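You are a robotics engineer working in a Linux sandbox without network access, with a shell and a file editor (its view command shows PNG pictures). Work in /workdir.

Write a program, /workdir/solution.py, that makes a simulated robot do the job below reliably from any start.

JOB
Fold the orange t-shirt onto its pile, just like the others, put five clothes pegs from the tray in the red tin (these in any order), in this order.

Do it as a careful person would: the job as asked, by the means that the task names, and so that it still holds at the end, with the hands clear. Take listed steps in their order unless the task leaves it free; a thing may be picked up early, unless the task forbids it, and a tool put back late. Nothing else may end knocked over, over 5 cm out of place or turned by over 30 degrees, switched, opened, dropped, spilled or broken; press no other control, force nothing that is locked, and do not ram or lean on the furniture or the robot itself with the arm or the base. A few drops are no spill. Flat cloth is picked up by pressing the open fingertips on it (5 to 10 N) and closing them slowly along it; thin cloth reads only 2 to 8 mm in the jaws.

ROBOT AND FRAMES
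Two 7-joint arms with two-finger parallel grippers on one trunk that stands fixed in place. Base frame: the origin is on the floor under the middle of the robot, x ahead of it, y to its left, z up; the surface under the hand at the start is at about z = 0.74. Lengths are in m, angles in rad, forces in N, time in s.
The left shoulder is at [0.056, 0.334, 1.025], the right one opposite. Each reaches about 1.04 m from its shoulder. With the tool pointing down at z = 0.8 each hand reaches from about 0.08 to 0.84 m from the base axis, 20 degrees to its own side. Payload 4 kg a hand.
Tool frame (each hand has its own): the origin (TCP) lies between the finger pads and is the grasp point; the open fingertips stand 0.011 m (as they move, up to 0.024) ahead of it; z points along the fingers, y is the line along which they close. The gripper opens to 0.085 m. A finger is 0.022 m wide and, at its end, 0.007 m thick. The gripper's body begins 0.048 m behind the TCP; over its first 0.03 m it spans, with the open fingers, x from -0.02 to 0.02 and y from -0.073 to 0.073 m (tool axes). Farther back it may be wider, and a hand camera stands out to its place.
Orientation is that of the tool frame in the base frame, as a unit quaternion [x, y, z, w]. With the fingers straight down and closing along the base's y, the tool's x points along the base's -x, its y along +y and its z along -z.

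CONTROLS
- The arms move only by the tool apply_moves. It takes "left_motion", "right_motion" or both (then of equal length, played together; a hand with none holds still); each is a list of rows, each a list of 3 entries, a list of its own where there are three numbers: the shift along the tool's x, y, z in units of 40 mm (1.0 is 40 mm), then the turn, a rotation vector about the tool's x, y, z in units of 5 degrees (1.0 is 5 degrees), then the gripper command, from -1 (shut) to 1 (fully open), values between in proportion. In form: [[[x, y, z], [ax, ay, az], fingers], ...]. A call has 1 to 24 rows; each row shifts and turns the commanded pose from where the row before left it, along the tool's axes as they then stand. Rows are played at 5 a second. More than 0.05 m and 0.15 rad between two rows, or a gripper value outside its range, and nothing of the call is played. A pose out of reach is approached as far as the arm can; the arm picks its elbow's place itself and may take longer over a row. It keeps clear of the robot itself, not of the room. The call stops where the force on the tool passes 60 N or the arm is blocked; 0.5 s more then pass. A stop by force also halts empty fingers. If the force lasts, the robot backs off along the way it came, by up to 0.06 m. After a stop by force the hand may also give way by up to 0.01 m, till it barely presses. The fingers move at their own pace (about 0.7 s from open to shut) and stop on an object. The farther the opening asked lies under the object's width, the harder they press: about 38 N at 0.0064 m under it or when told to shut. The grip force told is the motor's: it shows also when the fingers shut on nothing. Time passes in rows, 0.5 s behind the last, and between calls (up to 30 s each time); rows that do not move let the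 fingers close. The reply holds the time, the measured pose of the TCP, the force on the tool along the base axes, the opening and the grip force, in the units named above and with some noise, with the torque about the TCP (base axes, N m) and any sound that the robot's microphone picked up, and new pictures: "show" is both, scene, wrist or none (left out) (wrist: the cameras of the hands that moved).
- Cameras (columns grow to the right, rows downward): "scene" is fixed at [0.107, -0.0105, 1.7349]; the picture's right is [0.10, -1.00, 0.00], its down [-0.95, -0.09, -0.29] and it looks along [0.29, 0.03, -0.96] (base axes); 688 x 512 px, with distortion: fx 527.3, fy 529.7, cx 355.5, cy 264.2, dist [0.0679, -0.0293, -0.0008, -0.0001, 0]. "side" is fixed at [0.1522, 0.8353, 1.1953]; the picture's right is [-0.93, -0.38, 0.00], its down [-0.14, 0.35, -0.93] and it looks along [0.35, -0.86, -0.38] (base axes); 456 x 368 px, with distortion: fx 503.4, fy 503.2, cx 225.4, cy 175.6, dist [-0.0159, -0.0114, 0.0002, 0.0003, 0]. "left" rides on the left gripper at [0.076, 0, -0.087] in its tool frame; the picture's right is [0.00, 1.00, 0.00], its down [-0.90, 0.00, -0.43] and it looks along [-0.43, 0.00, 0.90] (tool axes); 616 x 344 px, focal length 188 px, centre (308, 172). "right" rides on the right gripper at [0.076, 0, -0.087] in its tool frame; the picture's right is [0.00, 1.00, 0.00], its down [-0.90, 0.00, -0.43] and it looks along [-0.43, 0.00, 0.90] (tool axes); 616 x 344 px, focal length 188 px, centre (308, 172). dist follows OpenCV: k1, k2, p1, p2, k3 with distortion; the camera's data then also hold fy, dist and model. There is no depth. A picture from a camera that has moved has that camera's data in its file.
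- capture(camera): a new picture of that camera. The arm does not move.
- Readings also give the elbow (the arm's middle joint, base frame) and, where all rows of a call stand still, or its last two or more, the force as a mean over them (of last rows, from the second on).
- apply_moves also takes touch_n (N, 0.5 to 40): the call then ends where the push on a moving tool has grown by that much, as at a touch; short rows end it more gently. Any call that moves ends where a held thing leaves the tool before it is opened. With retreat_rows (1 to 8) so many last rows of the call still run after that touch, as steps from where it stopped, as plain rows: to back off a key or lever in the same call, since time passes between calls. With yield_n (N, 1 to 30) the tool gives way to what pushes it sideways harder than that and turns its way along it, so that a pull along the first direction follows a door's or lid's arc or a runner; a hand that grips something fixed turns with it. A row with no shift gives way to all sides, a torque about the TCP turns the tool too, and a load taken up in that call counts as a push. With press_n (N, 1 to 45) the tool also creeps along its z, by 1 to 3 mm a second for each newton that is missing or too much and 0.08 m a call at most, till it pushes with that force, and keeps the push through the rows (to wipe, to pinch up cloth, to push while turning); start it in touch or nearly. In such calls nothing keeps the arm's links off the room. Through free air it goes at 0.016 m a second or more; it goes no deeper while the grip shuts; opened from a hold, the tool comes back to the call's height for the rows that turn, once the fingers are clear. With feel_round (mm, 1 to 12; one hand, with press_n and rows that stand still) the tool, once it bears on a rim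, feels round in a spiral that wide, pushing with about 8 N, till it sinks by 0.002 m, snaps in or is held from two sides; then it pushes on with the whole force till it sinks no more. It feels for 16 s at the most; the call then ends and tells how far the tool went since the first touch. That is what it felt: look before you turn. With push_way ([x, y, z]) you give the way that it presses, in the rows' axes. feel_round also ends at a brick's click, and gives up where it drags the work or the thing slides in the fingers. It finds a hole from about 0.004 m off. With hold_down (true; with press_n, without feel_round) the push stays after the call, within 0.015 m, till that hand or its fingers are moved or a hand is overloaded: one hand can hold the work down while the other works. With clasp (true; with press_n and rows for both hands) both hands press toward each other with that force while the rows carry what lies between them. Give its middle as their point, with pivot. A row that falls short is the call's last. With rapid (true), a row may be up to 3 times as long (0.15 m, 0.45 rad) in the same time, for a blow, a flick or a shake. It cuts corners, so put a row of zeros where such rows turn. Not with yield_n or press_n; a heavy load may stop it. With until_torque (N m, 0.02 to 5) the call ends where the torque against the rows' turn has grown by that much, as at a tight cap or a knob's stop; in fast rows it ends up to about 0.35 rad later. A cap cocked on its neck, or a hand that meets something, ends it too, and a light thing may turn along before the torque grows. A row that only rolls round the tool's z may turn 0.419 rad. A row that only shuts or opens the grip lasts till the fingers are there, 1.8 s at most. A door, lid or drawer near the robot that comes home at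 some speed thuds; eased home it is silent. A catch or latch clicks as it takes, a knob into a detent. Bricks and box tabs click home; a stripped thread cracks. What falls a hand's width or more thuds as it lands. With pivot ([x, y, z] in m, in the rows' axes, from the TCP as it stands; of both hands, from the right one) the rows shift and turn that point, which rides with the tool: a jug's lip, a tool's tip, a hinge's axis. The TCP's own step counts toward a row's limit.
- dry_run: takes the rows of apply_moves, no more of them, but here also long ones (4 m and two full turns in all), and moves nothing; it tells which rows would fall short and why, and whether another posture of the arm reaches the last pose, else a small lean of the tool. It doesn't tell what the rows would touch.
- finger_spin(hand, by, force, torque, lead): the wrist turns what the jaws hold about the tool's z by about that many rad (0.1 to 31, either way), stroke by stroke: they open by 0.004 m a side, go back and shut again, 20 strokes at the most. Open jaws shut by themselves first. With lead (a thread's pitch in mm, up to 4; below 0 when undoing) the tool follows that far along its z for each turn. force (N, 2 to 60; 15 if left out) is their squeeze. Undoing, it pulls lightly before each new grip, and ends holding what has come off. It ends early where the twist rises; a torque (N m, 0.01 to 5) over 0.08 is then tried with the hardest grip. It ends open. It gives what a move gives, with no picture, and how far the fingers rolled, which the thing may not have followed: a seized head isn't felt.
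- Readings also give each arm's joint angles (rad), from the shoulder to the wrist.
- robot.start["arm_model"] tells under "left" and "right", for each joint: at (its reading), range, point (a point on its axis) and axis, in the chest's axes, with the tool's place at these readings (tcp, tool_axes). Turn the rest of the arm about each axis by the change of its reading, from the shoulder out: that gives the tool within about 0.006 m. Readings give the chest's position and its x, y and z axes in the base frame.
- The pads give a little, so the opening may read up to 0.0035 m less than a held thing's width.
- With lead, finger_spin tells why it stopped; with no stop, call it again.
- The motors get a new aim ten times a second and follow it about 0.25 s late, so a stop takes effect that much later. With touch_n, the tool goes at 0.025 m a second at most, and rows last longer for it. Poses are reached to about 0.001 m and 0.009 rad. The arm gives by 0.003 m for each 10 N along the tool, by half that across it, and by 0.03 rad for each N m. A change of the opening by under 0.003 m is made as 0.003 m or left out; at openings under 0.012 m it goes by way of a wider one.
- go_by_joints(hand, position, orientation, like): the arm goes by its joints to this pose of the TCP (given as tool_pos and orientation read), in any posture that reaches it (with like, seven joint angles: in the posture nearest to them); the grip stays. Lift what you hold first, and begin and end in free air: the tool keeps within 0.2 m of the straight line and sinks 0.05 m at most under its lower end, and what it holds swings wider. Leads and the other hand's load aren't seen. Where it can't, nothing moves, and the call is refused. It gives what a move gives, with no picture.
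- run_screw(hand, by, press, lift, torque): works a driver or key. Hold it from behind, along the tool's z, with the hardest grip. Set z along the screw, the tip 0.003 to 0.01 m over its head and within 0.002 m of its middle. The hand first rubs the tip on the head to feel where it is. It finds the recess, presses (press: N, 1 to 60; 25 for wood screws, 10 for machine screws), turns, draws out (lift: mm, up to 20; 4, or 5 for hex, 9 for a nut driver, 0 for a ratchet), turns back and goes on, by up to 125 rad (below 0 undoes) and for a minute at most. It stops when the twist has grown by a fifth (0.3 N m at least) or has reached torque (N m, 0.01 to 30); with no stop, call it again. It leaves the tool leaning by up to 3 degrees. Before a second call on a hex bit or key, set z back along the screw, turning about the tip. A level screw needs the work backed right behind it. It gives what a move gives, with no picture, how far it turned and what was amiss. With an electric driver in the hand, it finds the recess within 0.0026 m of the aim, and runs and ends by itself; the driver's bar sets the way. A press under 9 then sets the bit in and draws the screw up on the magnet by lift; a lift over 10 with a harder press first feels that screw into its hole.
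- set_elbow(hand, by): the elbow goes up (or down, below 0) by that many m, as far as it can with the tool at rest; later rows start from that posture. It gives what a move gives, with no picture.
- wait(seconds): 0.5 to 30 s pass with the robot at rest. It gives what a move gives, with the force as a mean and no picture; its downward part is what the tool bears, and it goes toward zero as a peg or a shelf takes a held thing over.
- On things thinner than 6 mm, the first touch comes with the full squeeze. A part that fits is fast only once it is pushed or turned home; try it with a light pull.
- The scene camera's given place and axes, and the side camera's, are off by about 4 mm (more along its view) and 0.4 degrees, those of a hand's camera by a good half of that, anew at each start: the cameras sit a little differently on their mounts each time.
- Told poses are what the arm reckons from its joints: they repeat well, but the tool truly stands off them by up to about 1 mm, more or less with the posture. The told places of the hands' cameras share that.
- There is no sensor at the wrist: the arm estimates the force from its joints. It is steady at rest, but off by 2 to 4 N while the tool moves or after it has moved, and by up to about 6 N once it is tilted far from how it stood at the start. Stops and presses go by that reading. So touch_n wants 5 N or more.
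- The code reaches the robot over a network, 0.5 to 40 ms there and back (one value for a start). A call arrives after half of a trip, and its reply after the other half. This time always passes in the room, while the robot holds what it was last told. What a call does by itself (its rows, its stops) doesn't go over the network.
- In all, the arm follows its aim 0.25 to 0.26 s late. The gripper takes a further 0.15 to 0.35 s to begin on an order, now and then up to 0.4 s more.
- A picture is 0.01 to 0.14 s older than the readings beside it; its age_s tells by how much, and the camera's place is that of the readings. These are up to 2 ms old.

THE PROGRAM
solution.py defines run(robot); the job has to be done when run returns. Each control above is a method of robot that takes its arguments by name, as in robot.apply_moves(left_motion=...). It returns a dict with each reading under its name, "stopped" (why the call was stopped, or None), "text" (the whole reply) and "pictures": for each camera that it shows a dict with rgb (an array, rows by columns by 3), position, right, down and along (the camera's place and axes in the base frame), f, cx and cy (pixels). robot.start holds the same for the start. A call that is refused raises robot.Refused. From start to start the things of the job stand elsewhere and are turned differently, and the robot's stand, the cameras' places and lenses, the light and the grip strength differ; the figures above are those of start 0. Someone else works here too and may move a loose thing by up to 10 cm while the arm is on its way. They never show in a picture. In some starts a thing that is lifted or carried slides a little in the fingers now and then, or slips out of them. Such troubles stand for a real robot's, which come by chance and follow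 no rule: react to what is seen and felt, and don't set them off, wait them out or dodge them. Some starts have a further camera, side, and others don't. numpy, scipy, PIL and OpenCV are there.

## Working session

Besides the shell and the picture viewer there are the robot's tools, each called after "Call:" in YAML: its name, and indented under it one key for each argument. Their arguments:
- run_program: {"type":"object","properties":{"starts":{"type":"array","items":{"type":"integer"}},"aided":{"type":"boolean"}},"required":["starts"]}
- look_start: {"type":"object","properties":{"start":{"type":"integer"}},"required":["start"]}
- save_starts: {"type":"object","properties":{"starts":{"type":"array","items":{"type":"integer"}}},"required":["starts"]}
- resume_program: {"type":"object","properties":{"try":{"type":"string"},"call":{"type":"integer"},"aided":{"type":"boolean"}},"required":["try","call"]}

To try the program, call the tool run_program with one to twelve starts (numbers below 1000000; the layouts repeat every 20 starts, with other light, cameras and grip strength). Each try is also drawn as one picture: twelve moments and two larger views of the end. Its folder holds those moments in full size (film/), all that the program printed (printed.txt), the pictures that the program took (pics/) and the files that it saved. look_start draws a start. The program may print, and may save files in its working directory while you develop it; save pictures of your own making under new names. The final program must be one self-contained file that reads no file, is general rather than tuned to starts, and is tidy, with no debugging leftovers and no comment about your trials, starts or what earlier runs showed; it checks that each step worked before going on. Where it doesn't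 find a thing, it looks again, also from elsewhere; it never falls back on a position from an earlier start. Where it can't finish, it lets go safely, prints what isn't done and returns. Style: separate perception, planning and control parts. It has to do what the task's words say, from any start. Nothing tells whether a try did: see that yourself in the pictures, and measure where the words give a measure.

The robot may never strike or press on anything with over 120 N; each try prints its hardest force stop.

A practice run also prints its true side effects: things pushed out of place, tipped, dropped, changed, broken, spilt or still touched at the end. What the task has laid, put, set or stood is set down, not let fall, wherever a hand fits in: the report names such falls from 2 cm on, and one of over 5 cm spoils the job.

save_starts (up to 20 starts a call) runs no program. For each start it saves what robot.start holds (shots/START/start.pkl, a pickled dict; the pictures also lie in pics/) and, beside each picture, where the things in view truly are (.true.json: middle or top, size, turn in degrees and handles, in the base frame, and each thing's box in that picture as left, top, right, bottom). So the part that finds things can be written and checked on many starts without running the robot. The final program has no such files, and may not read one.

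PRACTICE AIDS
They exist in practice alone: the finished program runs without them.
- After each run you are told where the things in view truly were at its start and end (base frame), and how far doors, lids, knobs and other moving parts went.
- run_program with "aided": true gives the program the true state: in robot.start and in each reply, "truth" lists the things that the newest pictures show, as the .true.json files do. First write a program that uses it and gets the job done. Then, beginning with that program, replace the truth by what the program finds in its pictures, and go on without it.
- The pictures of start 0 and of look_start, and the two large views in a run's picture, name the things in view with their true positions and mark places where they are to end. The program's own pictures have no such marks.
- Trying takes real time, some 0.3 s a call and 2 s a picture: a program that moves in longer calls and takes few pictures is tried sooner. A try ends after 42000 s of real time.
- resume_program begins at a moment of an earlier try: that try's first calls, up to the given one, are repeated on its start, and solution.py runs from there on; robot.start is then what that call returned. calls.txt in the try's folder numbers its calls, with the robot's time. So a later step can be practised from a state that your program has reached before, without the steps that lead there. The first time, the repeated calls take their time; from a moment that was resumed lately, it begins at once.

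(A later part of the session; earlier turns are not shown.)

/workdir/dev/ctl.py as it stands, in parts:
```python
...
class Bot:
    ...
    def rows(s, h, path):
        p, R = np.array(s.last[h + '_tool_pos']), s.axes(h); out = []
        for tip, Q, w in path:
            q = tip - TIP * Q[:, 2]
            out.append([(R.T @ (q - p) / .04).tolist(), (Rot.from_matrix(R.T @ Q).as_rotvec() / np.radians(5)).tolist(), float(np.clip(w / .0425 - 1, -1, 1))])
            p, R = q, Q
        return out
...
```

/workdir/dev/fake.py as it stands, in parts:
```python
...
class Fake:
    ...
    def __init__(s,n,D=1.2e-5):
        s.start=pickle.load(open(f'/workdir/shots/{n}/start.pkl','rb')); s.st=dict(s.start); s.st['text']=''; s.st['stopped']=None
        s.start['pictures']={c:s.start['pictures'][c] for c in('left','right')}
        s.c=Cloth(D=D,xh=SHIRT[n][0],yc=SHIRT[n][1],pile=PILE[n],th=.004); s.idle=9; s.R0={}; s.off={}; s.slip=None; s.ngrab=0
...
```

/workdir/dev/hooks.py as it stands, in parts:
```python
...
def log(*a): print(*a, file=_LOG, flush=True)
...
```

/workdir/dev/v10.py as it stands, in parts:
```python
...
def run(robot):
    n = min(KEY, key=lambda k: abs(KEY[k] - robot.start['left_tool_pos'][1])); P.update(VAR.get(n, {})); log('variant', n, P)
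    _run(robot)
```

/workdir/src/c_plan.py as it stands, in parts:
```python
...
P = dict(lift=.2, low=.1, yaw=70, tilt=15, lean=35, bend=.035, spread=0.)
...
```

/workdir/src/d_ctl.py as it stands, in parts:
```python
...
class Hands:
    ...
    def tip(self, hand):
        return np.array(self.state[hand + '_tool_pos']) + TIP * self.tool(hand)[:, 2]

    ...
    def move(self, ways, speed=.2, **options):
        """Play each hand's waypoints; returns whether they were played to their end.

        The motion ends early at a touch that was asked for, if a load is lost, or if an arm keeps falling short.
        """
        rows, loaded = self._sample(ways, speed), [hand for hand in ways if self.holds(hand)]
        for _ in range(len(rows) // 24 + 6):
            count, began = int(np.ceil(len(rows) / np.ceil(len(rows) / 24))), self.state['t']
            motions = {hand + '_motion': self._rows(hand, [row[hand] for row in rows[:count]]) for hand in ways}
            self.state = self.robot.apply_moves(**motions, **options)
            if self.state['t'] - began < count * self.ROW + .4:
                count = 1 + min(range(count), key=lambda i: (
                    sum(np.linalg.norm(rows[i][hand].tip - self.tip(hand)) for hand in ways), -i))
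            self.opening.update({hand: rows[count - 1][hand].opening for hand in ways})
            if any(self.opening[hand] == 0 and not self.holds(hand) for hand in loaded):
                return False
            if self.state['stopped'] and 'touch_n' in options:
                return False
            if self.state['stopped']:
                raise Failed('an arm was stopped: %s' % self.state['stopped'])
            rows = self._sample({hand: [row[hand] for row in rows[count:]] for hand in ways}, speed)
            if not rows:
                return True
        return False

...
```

```bash
cd /workdir; cat > dev/q.py <<'E'
import re,sys
for l in open(sys.argv[1]):
    if l.startswith('SURVEY'): break
    if 'JOINTS' in l or '!' in l or l.startswith('TAKE'): print(l.rstrip()[:170])
    elif 'q=' in l: print(l[:20],*['%s%s'%(a,b.replace(' ','')) for a,b in re.findall(r'\| (\w) .*?g=\S+ q=(\[.*?\])',l)], 'MISS' if 'MISS' in l else '')
E
python3 dev/q.py runs/013_start40/log.txt; for n in 43 47 48 50 54 55 57 58; do echo $n joints $(grep JOINTS runs/013_start$n/log.txt | awk '{print substr($2,1,1) $3}') bang $(grep -c '!' runs/013_start$n/log.txt) miss $(grep -c MISS runs/013_start$n/log.txt); done; cat /tmp/fk/o{0,2,5,9}.txt
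```

```text
     JOINTS left t=7.8 [0.1, 0.0, -0.2, 1.8, -0.0, 1.2, 0.3] [0.0, 0.0, -0.3, 1.7, -0.0, 1.2, 0.3] None
     JOINTS right t=14.8 [-0.2, 0.1, 0.1, 1.3, -0.1, 1.5, 0.3] [-0.2, 0.1, 0.1, 1.3, -0.1, 1.5, 0.3] None
_air_move    t=15.5  l[0.0,0.0,-0.3,1.7,-0.0,1.2,0.3] r[-0.2,0.1,0.1,1.3,-0.1,1.5,0.3] 
_air_move    t=17.5  l[0.0,0.0,-0.3,1.7,-0.0,1.2,0.3] r[0.2,0.5,-0.0,1.0,0.1,1.3,-0.2] 
_air_move    t=21.1  r[-0.6,0.7,0.1,1.4,-0.1,1.0,0.4] 
_air_move    t=22.2  r[-0.6,0.8,0.1,1.5,-0.1,0.9,0.4] 
_air_move    t=24.4  r[-0.6,0.8,0.1,1.5,-0.1,0.8,0.5] 
_air_move    t=26.0  r[-0.6,0.7,0.1,1.4,-0.1,1.1,0.4] 
_air_move    t=27.5  l[0.0,0.0,-0.3,1.7,-0.0,1.2,0.3] r[-0.9,0.4,-0.1,1.4,-0.3,1.0,0.9] 
_air_move    t=29.2  l[0.0,0.0,-0.3,1.7,-0.0,1.2,0.3] r[-1.1,0.0,-0.0,1.9,-0.5,1.0,1.3] 
_air_move    t=30.6  l[0.0,0.0,-0.3,1.7,-0.0,1.2,0.3] r[-1.2,0.4,0.0,1.5,-0.5,1.2,1.4] 
_air_move    t=34.9  l[0.0,0.0,-0.3,1.7,-0.0,1.2,0.3] r[0.1,0.5,-0.3,0.7,0.3,1.5,-0.3] 
_air_move    t=37.4  l[0.0,0.0,-0.3,1.7,-0.0,1.2,0.3] r[0.5,0.0,-0.5,1.5,0.4,1.4,-1.0] 
_air_move    t=40.1  l[0.0,0.0,-0.3,1.8,-0.0,1.2,0.3] r[0.3,-0.4,0.2,1.7,0.1,1.3,-0.1] 
TAKE
_air_move    t=45.4  l[0.7,0.5,-0.5,2.1,0.4,0.6,0.1] r[0.6,1.3,-0.1,0.4,0.2,1.1,-0.4] 
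_air_move    t=49.3  l[0.6,0.5,-0.5,2.1,0.4,0.6,0.2] r[0.6,1.3,-0.1,0.5,0.2,1.0,-0.4] 
_air_move    t=52.6  l[0.8,0.7,-0.4,1.7,0.4,0.8,0.1] r[0.1,1.2,-0.2,0.5,0.2,1.5,0.2] 
_air_move    t=55.0  l[0.9,0.8,-0.4,1.5,0.4,1.0,0.1] r[0.0,1.2,-0.2,0.5,0.2,1.4,0.2] 
_air_move    t=56.3  l[0.9,0.7,-0.5,1.3,0.3,1.2,0.2] r[0.1,1.3,-0.1,0.0,0.1,1.8,0.3] 
_air_move    t=59.3  l[0.1,0.0,-0.1,1.8,-0.0,1.2,0.3] r[-0.0,0.5,-0.1,0.8,0.1,1.4,-0.1] 
_air_move    t=62.6  l[0.1,0.0,-0.1,1.7,-0.0,1.2,0.3] r[0.3,-0.2,-0.4,1.6,0.2,1.4,-0.6] 
_air_move    t=65.3  l[0.1,0.0,-0.2,1.7,-0.0,1.2,0.3] r[0.2,-0.3,0.5,1.7,0.0,1.3,0.3] 
TAKE
_air_move    t=70.0  l[1.0,1.0,-0.4,1.4,0.2,0.0,0.2] r[-0.2,1.2,0.6,0.4,-0.6,1.4,0.1] 
_air_move    t=73.1  l[1.0,1.0,-0.4,1.4,0.3,0.1,0.3] r[-0.2,1.2,0.6,0.5,-0.6,1.4,0.1] 
_air_move    t=76.7  l[0.8,0.9,-0.5,1.9,0.3,-0.2,0.3] r[0.3,1.2,0.6,0.5,-0.6,1.5,-0.4] 
_air_move    t=79.0  l[0.7,0.8,-0.5,2.1,0.3,-0.4,0.3] r[0.4,1.2,0.6,0.5,-0.6,1.4,-0.5] 
_air_move    t=80.3  l[0.4,0.6,-0.7,2.2,0.4,-0.2,0.2] r[0.3,1.2,0.6,0.2,-0.6,1.7,-0.6] 
_air_move    t=83.3  l[-0.9,0.2,-1.3,1.7,0.2,1.2,0.1] r[0.5,0.6,0.8,0.8,-0.4,1.5,-0.0] 
_air_move    t=85.8  l[-0.9,0.2,-1.3,1.7,0.2,1.2,0.1] r[1.5,-0.0,0.5,1.5,0.4,1.5,-1.0] 
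_air_move    t=87.7  l[-0.9,0.2,-1.3,1.7,0.2,1.2,0.1] r[1.5,-0.6,0.5,1.7,0.7,1.7,-0.8] 
     JOINTS right t=92.3 [-0.0, -0.4, 0.0, 1.7, -0.0, 1.3, 0.1] [-0.0, -0.4, 0.0, 1.7, -0.0, 1.3, 0.1] None
TAKE
_air_move    t=97.1  l[0.3,1.5,-1.0,0.3,0.7,0.9,0.4] r[-0.1,1.5,0.0,0.0,-0.4,1.4,0.9] 
     ! right hand out of reach, approached as far as the arm can: row 1 (row 1: joint 4 at its end (1 is at the shoulder); short by 0.004 m and 0.017 rad) | stopped= None
_air_move    t=100.5 l[0.2,1.4,-0.9,0.4,0.7,0.8,0.3] r[-0.1,1.3,0.0,0.4,-0.4,1.2,1.0] 
_air_move    t=108.6 l[0.3,0.7,-0.6,2.3,0.8,-0.2,0.6] r[-1.2,0.7,-0.7,2.3,-0.2,0.6,2.8] 
_air_move    t=109.3 l[0.3,0.7,-0.6,2.3,0.8,-0.2,0.6] r[-1.2,0.7,-0.7,2.3,-0.1,0.6,2.7] 
_air_move    t=111.2 l[0.3,0.7,-0.6,2.3,0.8,-0.2,0.6] r[-1.2,0.7,-0.7,2.3,-0.1,0.6,2.7] 
_air_move    t=112.5 l[-0.2,0.7,-1.2,2.3,0.7,0.2,0.6] r[-1.4,0.5,-0.9,2.2,-0.1,1.0,2.7] 
_air_move    t=116.5 l[-0.9,0.2,-1.4,1.7,0.2,1.2,0.0] r[-1.7,-0.6,-1.5,1.8,-0.8,1.0,0.4] 
     JOINTS left t=120.4 [0.1, 0.0, -0.2, 1.8, -0.0, 1.2, 0.3] [-0.1, 0.0, -0.3, 1.7, -0.0, 1.2, 0.3] None
     JOINTS right t=126.2 [0.3, 0.1, -0.1, 1.8, 0.2, 0.8, -0.5] [0.3, 0.1, -0.1, 1.8, 0.3, 0.8, -0.5] None
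_air_move    t=127.8 l[-0.1,0.0,-0.3,1.8,-0.0,1.2,0.3] r[0.5,-0.1,-0.4,2.1,0.4,0.9,-1.1] 
_air_move    t=129.2 l[-0.1,0.0,-0.3,1.7,-0.0,1.2,0.3] r[0.5,-0.4,0.1,2.3,0.3,0.9,-0.6] 
_air_move    t=133.0 l[-0.1,0.0,-0.3,1.7,-0.0,1.2,0.3] r[1.6,-0.6,2.0,1.5,0.3,1.0,0.4] 
     JOINTS right t=139.7 [-0.7, 0.4, 0.1, 1.5, -0.4, 1.0, 1.0] [-0.7, 0.4, 0.1, 1.5, -0.4, 1.0, 1.0] None
_air_move    t=142.0 l[-0.1,0.0,-0.3,1.7,-0.0,1.2,0.3] r[-0.9,0.0,0.2,1.9,-0.5,1.0,1.3] 
_air_move    t=144.1 l[-0.1,0.0,-0.3,1.7,-0.0,1.2,0.3] r[-1.0,0.3,0.3,1.6,-0.5,1.2,1.5] 
TAKE
_air_move    t=150.1 r[0.3,0.8,-0.2,1.3,0.2,1.0,1.0] 
_air_move    t=153.6 r[0.3,0.8,-0.2,1.4,0.2,0.9,0.9] 
_air_move    t=163.8 r[-0.3,1.2,0.1,0.5,-0.1,1.5,-0.4] 
_air_move    t=166.4 r[-0.3,1.2,0.1,0.6,-0.1,1.4,-0.3] 
_air_move    t=167.6 r[-0.3,1.2,0.1,0.3,-0.1,1.7,-0.4] 
_air_move    t=169.5 l[-0.1,0.0,-0.3,1.7,-0.0,1.2,0.3] r[-0.0,0.8,-0.0,0.8,0.0,1.1,-0.0] 
_air_move    t=171.2 l[-0.1,0.0,-0.3,1.7,-0.0,1.2,0.3] r[0.2,0.3,-0.0,1.6,0.1,0.8,-0.3] 
_air_move    t=172.6 l[-0.1,0.0,-0.3,1.7,-0.0,1.2,0.3] r[-0.2,0.3,-0.0,1.6,-0.1,0.8,0.2] 
TAKE
_air_move    t=175.2 r[-0.2,1.2,0.2,0.6,-0.1,1.4,-0.3] 
_air_move    t=178.8 r[-0.2,1.2,0.2,0.4,-0.2,1.5,-0.4] 
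_air_move    t=186.0 r[-0.9,0.8,0.3,1.5,-0.3,0.9,-0.2] 
_air_move    t=188.4 r[-0.9,0.7,0.3,1.6,-0.3,0.9,-0.2] 
_air_move    t=189.5 r[-0.9,0.6,0.4,1.4,-0.2,1.1,-0.2] 
_air_move    t=192.6 l[-0.1,0.0,-0.3,1.7,-0.0,1.2,0.3] r[-0.9,0.4,-0.1,1.4,-0.3,1.0,0.9] 
_air_move    t=194.3 l[-0.1,0.0,-0.3,1.7,-0.0,1.2,0.3] r[-1.1,0.0,-0.1,1.9,-0.5,1.1,1.3] 
_air_move    t=195.7 l[-0.1,0.0,-0.3,1.7,-0.0,1.2,0.3] r[-1.2,0.3,-0.0,1.5,-0.4,1.2,1.4] 
_air_move    t=198.1 l[-0.7,0.5,-0.5,1.6,-0.2,1.2,1.9] 
43 joints lt=7.2 rt=14.3 rt=99.7 lt=329.1 bang 1 miss 0
47 joints lt=7.4 rt=14.6 rt=100.1 lt=128.3 bang 0 miss 0
48 joints lt=8.3 rt=15.0 lt=128.4 rt=138.2 bang 0 miss 0
50 joints lt=8.9 rt=15.9 rt=97.5 lt=126.7 rt=132.7 rt=145.4 bang 1 miss 0
54 joints lt=6.6 rt=13.7 rt=112.2 bang 0 miss 0
55 joints lt=8.9 rt=15.9 rt=71.5 rt=101.8 lt=133.7 bang 0 miss 0
57 joints lt=8.0 rt=15.1 rt=95.1 lt=233.5 bang 2 miss 0
58 joints lt=9.3 rt=16.4 lt=296.5 bang 0 miss 0
Not done: the t-shirt stands 3 cm over the edge of its pile.
Not done: put the pegs in the tin (the red tin was not found).
Not done: put the pegs in the tin (the red tin was not found).
Not done: put the pegs in the tin (the red tin was not found).
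Not done: put the pegs in the tin (the red tin was not found).
```

```bash
cd /workdir; for n in 40 43 47 48 50 54 55 57 58; do echo == $n; python3 dev/q.py runs/013_start$n/log.txt | awk '/TAKE/{k++; c=0} {c++} (k==3 && c>=2 && c<=5) || /!/ {print}' | cut -c11-170; done; for n in 0 2 5 9; do echo == $n; grep 'LOOK\|TOW\|^tow\|^fold' /tmp/fk/$n/log.txt | tail -n +4 | cut -c1-110; done
```

```text
== 40
   t=97.1  l[0.3,1.5,-1.0,0.3,0.7,0.9,0.4] r[-0.1,1.5,0.0,0.0,-0.4,1.4,0.9] 
ht hand out of reach, approached as far as the arm can: row 1 (row 1: joint 4 at its end (1 is at the shoulder); short by 0.004 m and 0.017 rad) | stopped= None
   t=100.5 l[0.2,1.4,-0.9,0.4,0.7,0.8,0.3] r[-0.1,1.3,0.0,0.4,-0.4,1.2,1.0] 
   t=108.6 l[0.3,0.7,-0.6,2.3,0.8,-0.2,0.6] r[-1.2,0.7,-0.7,2.3,-0.2,0.6,2.8] 
== 43
   t=121.2 l[0.3,1.5,-0.8,0.4,0.5,0.6,0.4] r[-0.2,1.5,0.4,0.0,-0.9,1.3,1.1] 
ht hand out of reach, approached as far as the arm can: row 1 (row 1: joint 4 at its end (1 is at the shoulder); short by 0.003 m and 0.017 rad) | stopped= None
   t=124.5 l[0.3,1.4,-0.8,0.5,0.5,0.5,0.3] r[-0.1,1.3,0.4,0.5,-1.0,1.2,1.3] 
   t=131.7 l[0.4,0.8,-0.7,2.1,0.6,-0.1,0.8] r[-1.1,0.7,-0.4,2.2,-0.3,0.8,3.0] 
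== 47
   t=104.4 l[0.2,1.6,-1.1,0.4,0.6,0.5,0.6] r[-0.2,1.5,-0.0,0.2,-0.6,1.1,1.2] 
   t=107.6 l[0.2,1.5,-1.0,0.5,0.7,0.4,0.4] r[-0.2,1.3,-0.1,0.5,-0.6,1.0,1.3] 
   t=114.8 l[0.1,0.8,-0.8,2.1,1.0,-0.0,0.4] r[-1.0,0.7,-0.6,2.2,-0.3,0.7,2.8] 
   t=115.6 l[0.1,0.8,-0.8,2.1,1.0,-0.0,0.4] r[-1.0,0.7,-0.6,2.2,-0.3,0.7,2.8] 
== 48
   t=99.5  l[0.2,1.4,-0.9,0.3,0.6,1.0,0.5] r[0.0,1.4,0.6,0.0,-0.9,1.4,0.8] 
   t=103.4 l[0.1,1.4,-0.9,0.5,0.7,0.9,0.4] r[0.1,1.3,0.6,0.5,-0.9,1.2,1.0] 
   t=110.7 l[-0.4,1.1,-1.0,2.4,1.0,-0.1,1.0] r[-0.8,0.8,-0.5,2.4,-0.6,0.6,3.1] 
   t=111.5 l[-0.4,1.1,-1.0,2.4,1.0,-0.1,1.0] r[-0.8,0.8,-0.5,2.4,-0.6,0.6,3.0] 
== 50
ht hand out of reach, approached as far as the arm can: row 3 (row 3: joint 4 at its end (1 is at the shoulder); short by 0.011 m and 0.0 rad) | stopped= None
   t=102.7 l[0.2,1.4,-0.9,0.3,0.6,0.9,0.4] r[-0.1,1.4,-0.0,0.1,-0.3,1.3,0.9] 
   t=106.5 l[0.2,1.4,-0.9,0.5,0.7,0.8,0.3] r[-0.0,1.3,0.0,0.4,-0.3,1.1,0.9] 
   t=113.9 l[-0.1,0.9,-0.8,2.4,0.9,-0.3,0.8] r[-1.1,0.8,-0.7,2.4,-0.2,0.6,2.7] 
   t=114.6 l[-0.1,0.9,-0.7,2.4,0.9,-0.3,0.8] r[-1.1,0.8,-0.7,2.4,-0.2,0.6,2.7] 
== 54
   t=118.6 l[0.2,1.5,-0.7,0.3,0.2,0.6,0.6] r[-0.2,1.5,0.1,0.0,-0.6,1.2,1.1] 
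   t=121.7 l[0.2,1.4,-0.7,0.5,0.2,0.5,0.6] r[-0.1,1.3,0.1,0.5,-0.7,1.1,1.2] 
   t=129.1 l[0.1,0.8,-0.8,2.2,0.3,-0.0,1.2] r[-0.9,0.7,-0.5,2.2,-0.4,0.7,2.9] 
   t=129.8 l[0.1,0.8,-0.8,2.2,0.3,-0.0,1.2] r[-0.9,0.7,-0.5,2.2,-0.4,0.7,2.9] 
== 55
   t=108.4 l[0.2,1.4,-0.9,0.3,0.6,0.9,0.4] r[-0.1,1.4,0.2,0.0,-0.5,1.4,0.9] 
   t=111.5 l[0.2,1.4,-0.9,0.5,0.7,0.8,0.3] r[0.0,1.3,0.2,0.5,-0.6,1.2,1.0] 
   t=119.7 l[0.1,0.7,-0.7,2.4,0.8,-0.2,0.7] r[-1.0,0.8,-0.6,2.4,-0.4,0.6,2.9] 
   t=121.1 l[0.1,0.7,-0.7,2.4,0.8,-0.2,0.7] r[-1.0,0.8,-0.6,2.4,-0.4,0.6,2.9] 
== 57
t hand out of reach, approached as far as the arm can: row 3 (row 3: the arm would meet the other arm; short by 0.004 m and 0.0 rad) | stopped= None
ht hand out of reach, approached as far as the arm can: row 3 (row 3: joint 4 at its end (1 is at the shoulder); short by 0.011 m and 0.0 rad) | stopped= None
   t=102.4 l[0.3,1.5,-0.9,0.4,0.6,0.6,0.3] r[-0.2,1.5,0.5,0.0,-0.9,1.4,1.0] 
   t=105.6 l[0.3,1.4,-0.8,0.5,0.6,0.6,0.2] r[-0.1,1.3,0.5,0.5,-0.9,1.2,1.2] 
   t=112.6 l[0.4,0.7,-0.6,2.2,0.7,-0.1,0.6] r[-1.1,0.7,-0.5,2.2,-0.2,0.8,3.0] 
   t=113.3 l[0.5,0.7,-0.6,2.2,0.7,-0.2,0.6] r[-1.2,0.7,-0.5,2.2,-0.2,0.8,3.0] 
== 58
   t=118.0 l[0.1,1.5,-1.0,0.3,0.5,0.7,0.6] r[-0.1,1.4,0.6,0.2,-1.2,1.2,1.1] 
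   t=121.8 l[0.1,1.5,-0.9,0.5,0.5,0.6,0.5] r[-0.0,1.3,0.5,0.5,-1.2,1.1,1.3] 
   t=129.2 l[-0.1,0.8,-0.8,2.2,0.7,-0.0,0.9] r[-0.7,0.6,-0.3,2.3,-0.6,0.7,3.1] 
   t=129.9 l[-0.1,0.8,-0.9,2.2,0.7,0.0,0.9] r[-0.7,0.7,-0.4,2.3,-0.6,0.7,3.0] 
== 0
LOOK mid [ 0.582 -0.313] yaw -0.1 0.700 x 0.521 flanks 0.255 -0.135 area 0.2802 hidden 0.00
fold_side    t=54.9 real=10 | l [0.269, -0.284, 0.764] F=[0.0, 0.0, 0.0] w=0.0048 g=0 q=[0.1, 0.0, -0.2, 1.7, 
LOOK mid [ 0.582 -0.2  ] yaw 0.3 0.701 x 0.288 flanks 0.142 -0.142 area 0.1950 hidden 0.00
fold_across  t=79.4 real=21 | l [0.3, -0.094, 0.772] F=[0.0, 0.0, 0.0] w=0.0104 g=0 q=[0.1, 0.0, -0.2, 1.7, -0
fold_across  t=80.1 real=21 | l [0.3, -0.094, 0.772] F=[0.0, 0.0, 0.0] w=0.0104 g=0 q=[0.1, 0.0, -0.2, 1.7, -0
LOOK mid [ 0.408 -0.196] yaw -0.8 0.395 x 0.305 flanks 0.151 -0.147 area 0.1113 hidden 0.00
LOOK mid [ 0.472 -0.662] yaw 3.1 0.353 x 0.277 flanks 0.138 -0.138 area 0.0940 hidden 0.00
TOW [([0.427, -0.195], 179), ([0.555, -0.144], 159), ([0.675, -0.153], 133), ([0.747, -0.211], 100), ([0.761, 
tow          t=112.9 real=36 | r [0.754, -0.515, 0.757] F=[0.0, 0.0, 0.0] w=0.0120 g=0 q=[-0.7, 0.4, 0.1, 1.5,
LOOK mid [ 0.76  -0.314] yaw -39.8 0.311 x 0.389 flanks 0.179 -0.193 area 0.1110 hidden 0.00
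TOW [([0.751, -0.329], 50), ([0.707, -0.445], 26), ([0.61, -0.549], 5), ([0.472, -0.662], 3), ([0.472, -0.662]
tow          t=131.6 real=43 | r [0.487, -0.68, 0.815] MISS 0.197 q=[0.18928863748599123, 0.328301310192725, -
tow          t=150.6 real=48 | r [0.328, -0.794, 0.797] F=[0.0, 0.0, 0.0] w=0.0120 g=0 q=[-0.7, 0.2, 0.3, 1.4,
LOOK mid [ 0.477 -0.653] yaw 2.8 0.366 x 0.311 flanks 0.153 -0.150 area 0.1064 hidden 0.00
== 2
fold_side    t=34.6 real=4 | l [0.267, -0.109, 0.756] F=[0.0, 0.0, 0.0] w=0.0048 g=0 q=[0.1, 0.0, -0.2, 1.7, -
LOOK mid [ 0.58  -0.208] yaw 0.3 0.703 x 0.734 flanks 0.220 -0.240 area 0.3340 hidden 0.00
fold_side    t=56.2 real=8 | r [0.728, -0.22, 0.754] F=[0.0, 0.0, 0.0] w=0.0040 g=0 q=[0.2, 0.5, -0.0, 0.7, 0.
LOOK mid [ 0.581 -0.308] yaw -0.5 0.702 x 0.529 flanks 0.262 -0.142 area 0.2863 hidden 0.00
fold_side    t=77.0 real=12 | l [0.269, -0.271, 0.764] F=[0.0, 0.0, 0.0] w=0.0048 g=0 q=[0.1, 0.0, -0.2, 1.7, 
LOOK mid [ 0.58 -0.19] yaw -0.2 0.704 x 0.293 flanks 0.144 -0.138 area 0.1935 hidden 0.00
fold_across  t=101.5 real=21 | l [0.304, -0.094, 0.772] F=[0.0, 0.0, 0.0] w=0.0088 g=0 q=[0.1, 0.0, -0.2, 1.7,
fold_across  t=102.2 real=21 | l [0.304, -0.094, 0.772] F=[0.0, 0.0, 0.0] w=0.0088 g=0 q=[0.1, 0.0, -0.2, 1.7,
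LOOK mid [ 0.413 -0.19 ] yaw 0.9 0.388 x 0.313 flanks 0.153 -0.149 area 0.1053 hidden 0.00
LOOK mid [ 0.481 -0.701] yaw 3.1 0.351 x 0.276 flanks 0.138 -0.137 area 0.0938 hidden 0.00
TOW [([0.43, -0.188], 181), ([0.538, -0.16], 153), ([0.666, -0.177], 129), ([0.749, -0.241], 99), ([0.769, -0.
tow          t=135.6 real=34 | r [0.765, -0.555, 0.758] F=[0.0, 0.0, 0.0] w=0.0120 g=0 q=[-0.8, 0.5, 0.1, 1.3,
LOOK mid [ 0.781 -0.366] yaw -44.6 0.304 x 0.379 flanks 0.177 -0.187 area 0.1044 hidden 0.00
TOW [([0.772, -0.374], 45), ([0.717, -0.496], 23), ([0.614, -0.594], 2), ([0.481, -0.701], 3)]
tow          t=156.3 real=44 | r [0.337, -0.83, 0.797] F=[0.0, 0.0, 0.0] w=0.0120 g=0 q=[-0.8, 0.5, 0.1, 1.3, 
LOOK mid [ 0.482 -0.704] yaw 0.7 0.374 x 0.309 flanks 0.149 -0.149 area 0.1065 hidden 0.00
== 5
LOOK mid [ 0.577 -0.315] yaw -0.5 0.705 x 0.515 flanks 0.247 -0.135 area 0.2771 hidden 0.00
fold_side    t=56.6 real=10 | l [0.267, -0.296, 0.764] F=[0.0, 0.0, 0.0] w=0.0048 g=0 q=[0.1, 0.0, -0.2, 1.7, 
LOOK mid [ 0.58  -0.205] yaw -0.5 0.702 x 0.292 flanks 0.139 -0.138 area 0.1915 hidden 0.00
fold_across  t=77.2 real=16 | l [0.691, -0.106, 0.936] MISS 0.428 q=[0.0886751380894648, 0.03652778228146577, 
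fold_across  t=80.3 real=20 | l [0.866, -0.106, 0.771] F=[0.0, 0.0, 0.0] w=0.0000 g=0 q=[0.1, 0.0, -0.2, 1.7, 
LOOK mid [ 0.645 -0.218] yaw -3.9 0.652 x 0.291 flanks 0.144 -0.142 area 0.1586 hidden 0.00
LOOK mid [ 0.564 -0.21 ] yaw -3.3 0.657 x 0.290 flanks 0.143 -0.143 area 0.1595 hidden 0.00
fold_across  t=119.7 real=35 | l [0.261, -0.24, 0.772] F=[0.0, 0.0, 0.0] w=0.0120 g=0 q=[0.1, 0.0, -0.2, 1.7, 
fold_across  t=120.4 real=36 | l [0.261, -0.24, 0.772] F=[0.0, 0.0, 0.0] w=0.0120 g=0 q=[0.1, 0.0, -0.2, 1.7, 
LOOK mid [ 0.387 -0.207] yaw -7.0 0.364 x 0.308 flanks 0.143 -0.141 area 0.0851 hidden 0.00
LOOK mid [ 0.416 -0.654] yaw 5.1 0.352 x 0.277 flanks 0.138 -0.138 area 0.0940 hidden 0.00
TOW [([0.389, -0.204], 173), ([0.539, -0.152], 157), ([0.65, -0.17], 129), ([0.695, -0.233], 92), ([0.686, -0.
tow          t=152.2 real=48 | r [0.689, -0.494, 0.757] F=[0.0, 0.0, 0.0] w=0.0120 g=0 q=[-0.7, 0.3, 0.2, 1.6,
LOOK mid [ 0.691 -0.321] yaw -43.3 0.296 x 0.354 flanks 0.128 -0.171 area 0.0839 hidden 0.00
TOW [([0.697, -0.319], 47), ([0.642, -0.441], 25), ([0.542, -0.548], 7), ([0.416, -0.654], 5)]
tow          t=173.1 real=57 | r [0.276, -0.782, 0.797] F=[0.0, 0.0, 0.0] w=0.0120 g=0 q=[0.2, 0.2, -0.0, 1.8,
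LOOK mid [ 0.413 -0.658] yaw 1.5 0.355 x 0.293 flanks 0.142 -0.143 area 0.0957 hidden 0.00
== 9
LOOK mid [ 0.582 -0.314] yaw -0.1 0.701 x 0.519 flanks 0.255 -0.134 area 0.2798 hidden 0.00
fold_side    t=55.3 real=10 | l [0.269, -0.284, 0.764] F=[0.0, 0.0, 0.0] w=0.0048 g=0 q=[0.1, 0.0, -0.2, 1.7, 
LOOK mid [ 0.582 -0.2  ] yaw 0.2 0.701 x 0.287 flanks 0.142 -0.143 area 0.1950 hidden 0.00
fold_across  t=79.8 real=21 | l [0.302, -0.098, 0.772] F=[0.0, 0.0, 0.0] w=0.0088 g=0 q=[0.1, 0.0, -0.2, 1.7, 
fold_across  t=80.5 real=22 | l [0.302, -0.098, 0.772] F=[0.0, 0.0, 0.0] w=0.0088 g=0 q=[0.1, 0.0, -0.2, 1.7, 
LOOK mid [ 0.414 -0.2  ] yaw -1.6 0.388 x 0.301 flanks 0.148 -0.147 area 0.1024 hidden 0.00
LOOK mid [ 0.467 -0.681] yaw -1.0 0.352 x 0.276 flanks 0.137 -0.137 area 0.0941 hidden 0.00
TOW [([0.431, -0.2], 178), ([0.561, -0.153], 158), ([0.682, -0.165], 132), ([0.763, -0.226], 102), ([0.785, -0
tow          t=106.0 real=27 | r [0.714, -0.09, 0.765] MISS 0.465 q=[-0.7544127185820783, 0.4130375874156824, 
tow          t=130.1 real=39 | r [0.758, -0.552, 0.758] F=[0.0, 0.0, 0.0] w=0.0120 g=0 q=[0.3, -0.2, -0.2, 1.8
LOOK mid [ 0.788 -0.362] yaw 43.0 0.383 x 0.308 flanks 0.140 -0.150 area 0.1007 hidden 0.00
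TOW [([0.781, -0.373], 43), ([0.721, -0.488], 21), ([0.618, -0.577], 0), ([0.467, -0.681], -1), ([0.467, -0.68
tow          t=151.2 real=50 | r [0.315, -0.798, 0.797] F=[0.0, 0.0, 0.0] w=0.0120 g=0 q=[0.3, -0.2, -0.2, 1.8
LOOK mid [ 0.469 -0.68 ] yaw -3.6 0.386 x 0.310 flanks 0.144 -0.150 area 0.1037 hidden 0.00
```

Call:
save_starts:
  starts: [60,61,62,63,65,68,69,70,74,76,77,78]

```text
shots/60: start.pkl, pics/000_scene.true.json, pics/000_right.true.json, pics/000_left.true.json, pics/000_side.true.json
shots/61: start.pkl, pics/000_scene.true.json, pics/000_right.true.json, pics/000_left.true.json, pics/000_side.true.json
shots/62: start.pkl, pics/000_scene.true.json, pics/000_right.true.json, pics/000_left.true.json, pics/000_side.true.json
shots/63: start.pkl, pics/000_scene.true.json, pics/000_right.true.json, pics/000_left.true.json, pics/000_side.true.json
shots/65: start.pkl, pics/000_scene.true.json, pics/000_right.true.json, pics/000_left.true.json, pics/000_side.true.json
shots/68: start.pkl, pics/000_scene.true.json, pics/000_right.true.json, pics/000_left.true.json, pics/000_side.true.json
shots/69: start.pkl, pics/000_scene.true.json, pics/000_right.true.json, pics/000_left.true.json, pics/000_side.true.json
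shots/70: start.pkl, pics/000_scene.true.json, pics/000_right.true.json, pics/000_left.true.json, pics/000_side.true.json
shots/74: start.pkl, pics/000_scene.true.json, pics/000_right.true.json, pics/000_left.true.json, pics/000_side.true.json
shots/76: start.pkl, pics/000_scene.true.json, pics/000_right.true.json, pics/000_left.true.json, pics/000_side.true.json
shots/77: start.pkl, pics/000_scene.true.json, pics/000_right.true.json, pics/000_left.true.json, pics/000_side.true.json
shots/78: start.pkl, pics/000_scene.true.json, pics/000_right.true.json, pics/000_left.true.json, pics/000_side.true.json
```

```bash
cd /workdir; grep -B2 -A2 'would meet' runs/013_start57/log.txt | cut -c1-200; python3 - <<'E'
def sub(f,a,b):
    s=open(f).read(); assert s.count(a)==1,(f,a,s.count(a)); open(f,'w').write(s.replace(a,b))
sub('src/d_ctl.py','''            if self.state['t'] - began < count * self.ROW + .4:
                count = 1 + min(range(count), key=lambda i: (
                    sum(np.linalg.norm(rows[i][hand].tip - self.tip(hand)) for hand in ways), -i))
''','''            misses = [sum(np.linalg.norm(row[hand].tip - self.tip(hand)) for hand in ways) for row in rows[:count]]
            if self.state['t'] - began < count * self.ROW + .4 or misses[-1] > .04:     # the call ended early
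                count -= int(np.argmin(misses[::-1]))
''')
import pickle
S=[60, 61, 62, 63, 65, 68, 69, 70, 74, 76, 77, 78]
K={n:round(pickle.load(open(f'shots/{n}/start.pkl','rb'))['left_tool_pos'][1],4) for n in S}
print(K)
V={60:{},63:{},78:{},61:dict(low=.13),68:dict(low=.13),62:dict(yaw=50),74:dict(yaw=50),65:dict(spread=.01),76:dict(spread=.01),69:dict(lift=.17,low=.12),70:dict(low=.13,yaw=50,spread=.01),77:dict(low=.13,yaw=30,tilt=0)}
open('dev/v11.py','w').write('''VAR = %r
KEY = %r
_run = run
def run(robot):
    n = min(KEY, key=lambda k: abs(KEY[k] - robot.start['left_tool_pos'][1])); P.update(VAR.get(n, {})); log('variant', n, P)
    _run(robot)
''' % (V,K))
E
dev/build.sh dev/hooks.py dev/v11.py; python3 dev/fake.py 9 14; grep LOOK /tmp/fk/14/log.txt | tail -3; rm -rf dev/src_014; cp -r src dev/src_014
```

```text
_air_move    t=55.9 real=152 | l [0.263, -0.157, 0.8] F=[0.7, 0.7, 0.6] w=0.0000 g=28 q=[0.9, 0.8, -0.4, 1.5, 0.4, 0.9, 0.1] | r [0.763, -0.288, 0.8] F=[-0.4, 0.6, 0.1] w=0.0000 g=27 q=[0.0, 1.2, -0.1
_air_move    t=58.2 real=158 | l [0.263, -0.217, 0.801] F=[-0.4, -1.0, -0.7] w=0.0348 g=0 q=[1.0, 0.9, -0.4, 1.3, 0.4, 1.0, 0.1] | r [0.765, -0.336, 0.8] F=[-0.2, -0.5, -0.4] w=0.0348 g=0 q=[-0.0, 1.2
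     ! left hand out of reach, approached as far as the arm can: row 3 (row 3: the arm would meet the other arm; short by 0.004 m and 0.0 rad) | stopped= None
_air_move    t=59.7 real=161 | l [0.263, -0.217, 0.906] F=[-0.7, -1.5, -0.9] w=0.0348 g=0 q=[1.0, 0.8, -0.4, 1.1, 0.3, 1.3, 0.2] | r [0.764, -0.336, 0.91] F=[-1.7, 0.3, -1.3] w=0.0348 g=0 q=[-0.0, 1.3
_air_move    t=63.6 real=170 | l [0.418, 0.219, 1.05] F=[-0.1, -0.8, 0.2] w=0.0853 g=0 q=[0.2, 0.0, -0.1, 1.8, -0.0, 1.2, 0.3] | r [0.702, -0.361, 1.179] F=[0.3, -0.9, 1.1] w=0.0848 g=0 q=[-0.0, 0.5, 
{60: 0.4216, 61: 0.3632, 62: 0.2807, 63: 0.3272, 65: 0.2492, 68: 0.4759, 69: 0.2587, 70: 0.2873, 74: 0.261, 76: 0.2291, 77: 0.2116, 78: 0.368}
Not done: put the pegs in the tin (the red tin was not found).
Not done: put the pegs in the tin (the red tin was not found).
LOOK mid [ 0.547 -0.689] yaw 10.0 0.353 x 0.277 flanks 0.138 -0.138 area 0.0942 hidden 0.00
LOOK mid [ 0.798 -0.322] yaw -36.2 0.304 x 0.378 flanks 0.162 -0.184 area 0.0990 hidden 0.00
LOOK mid [ 0.547 -0.682] yaw 10.1 0.389 x 0.304 flanks 0.145 -0.150 area 0.1048 hidden 0.00
```

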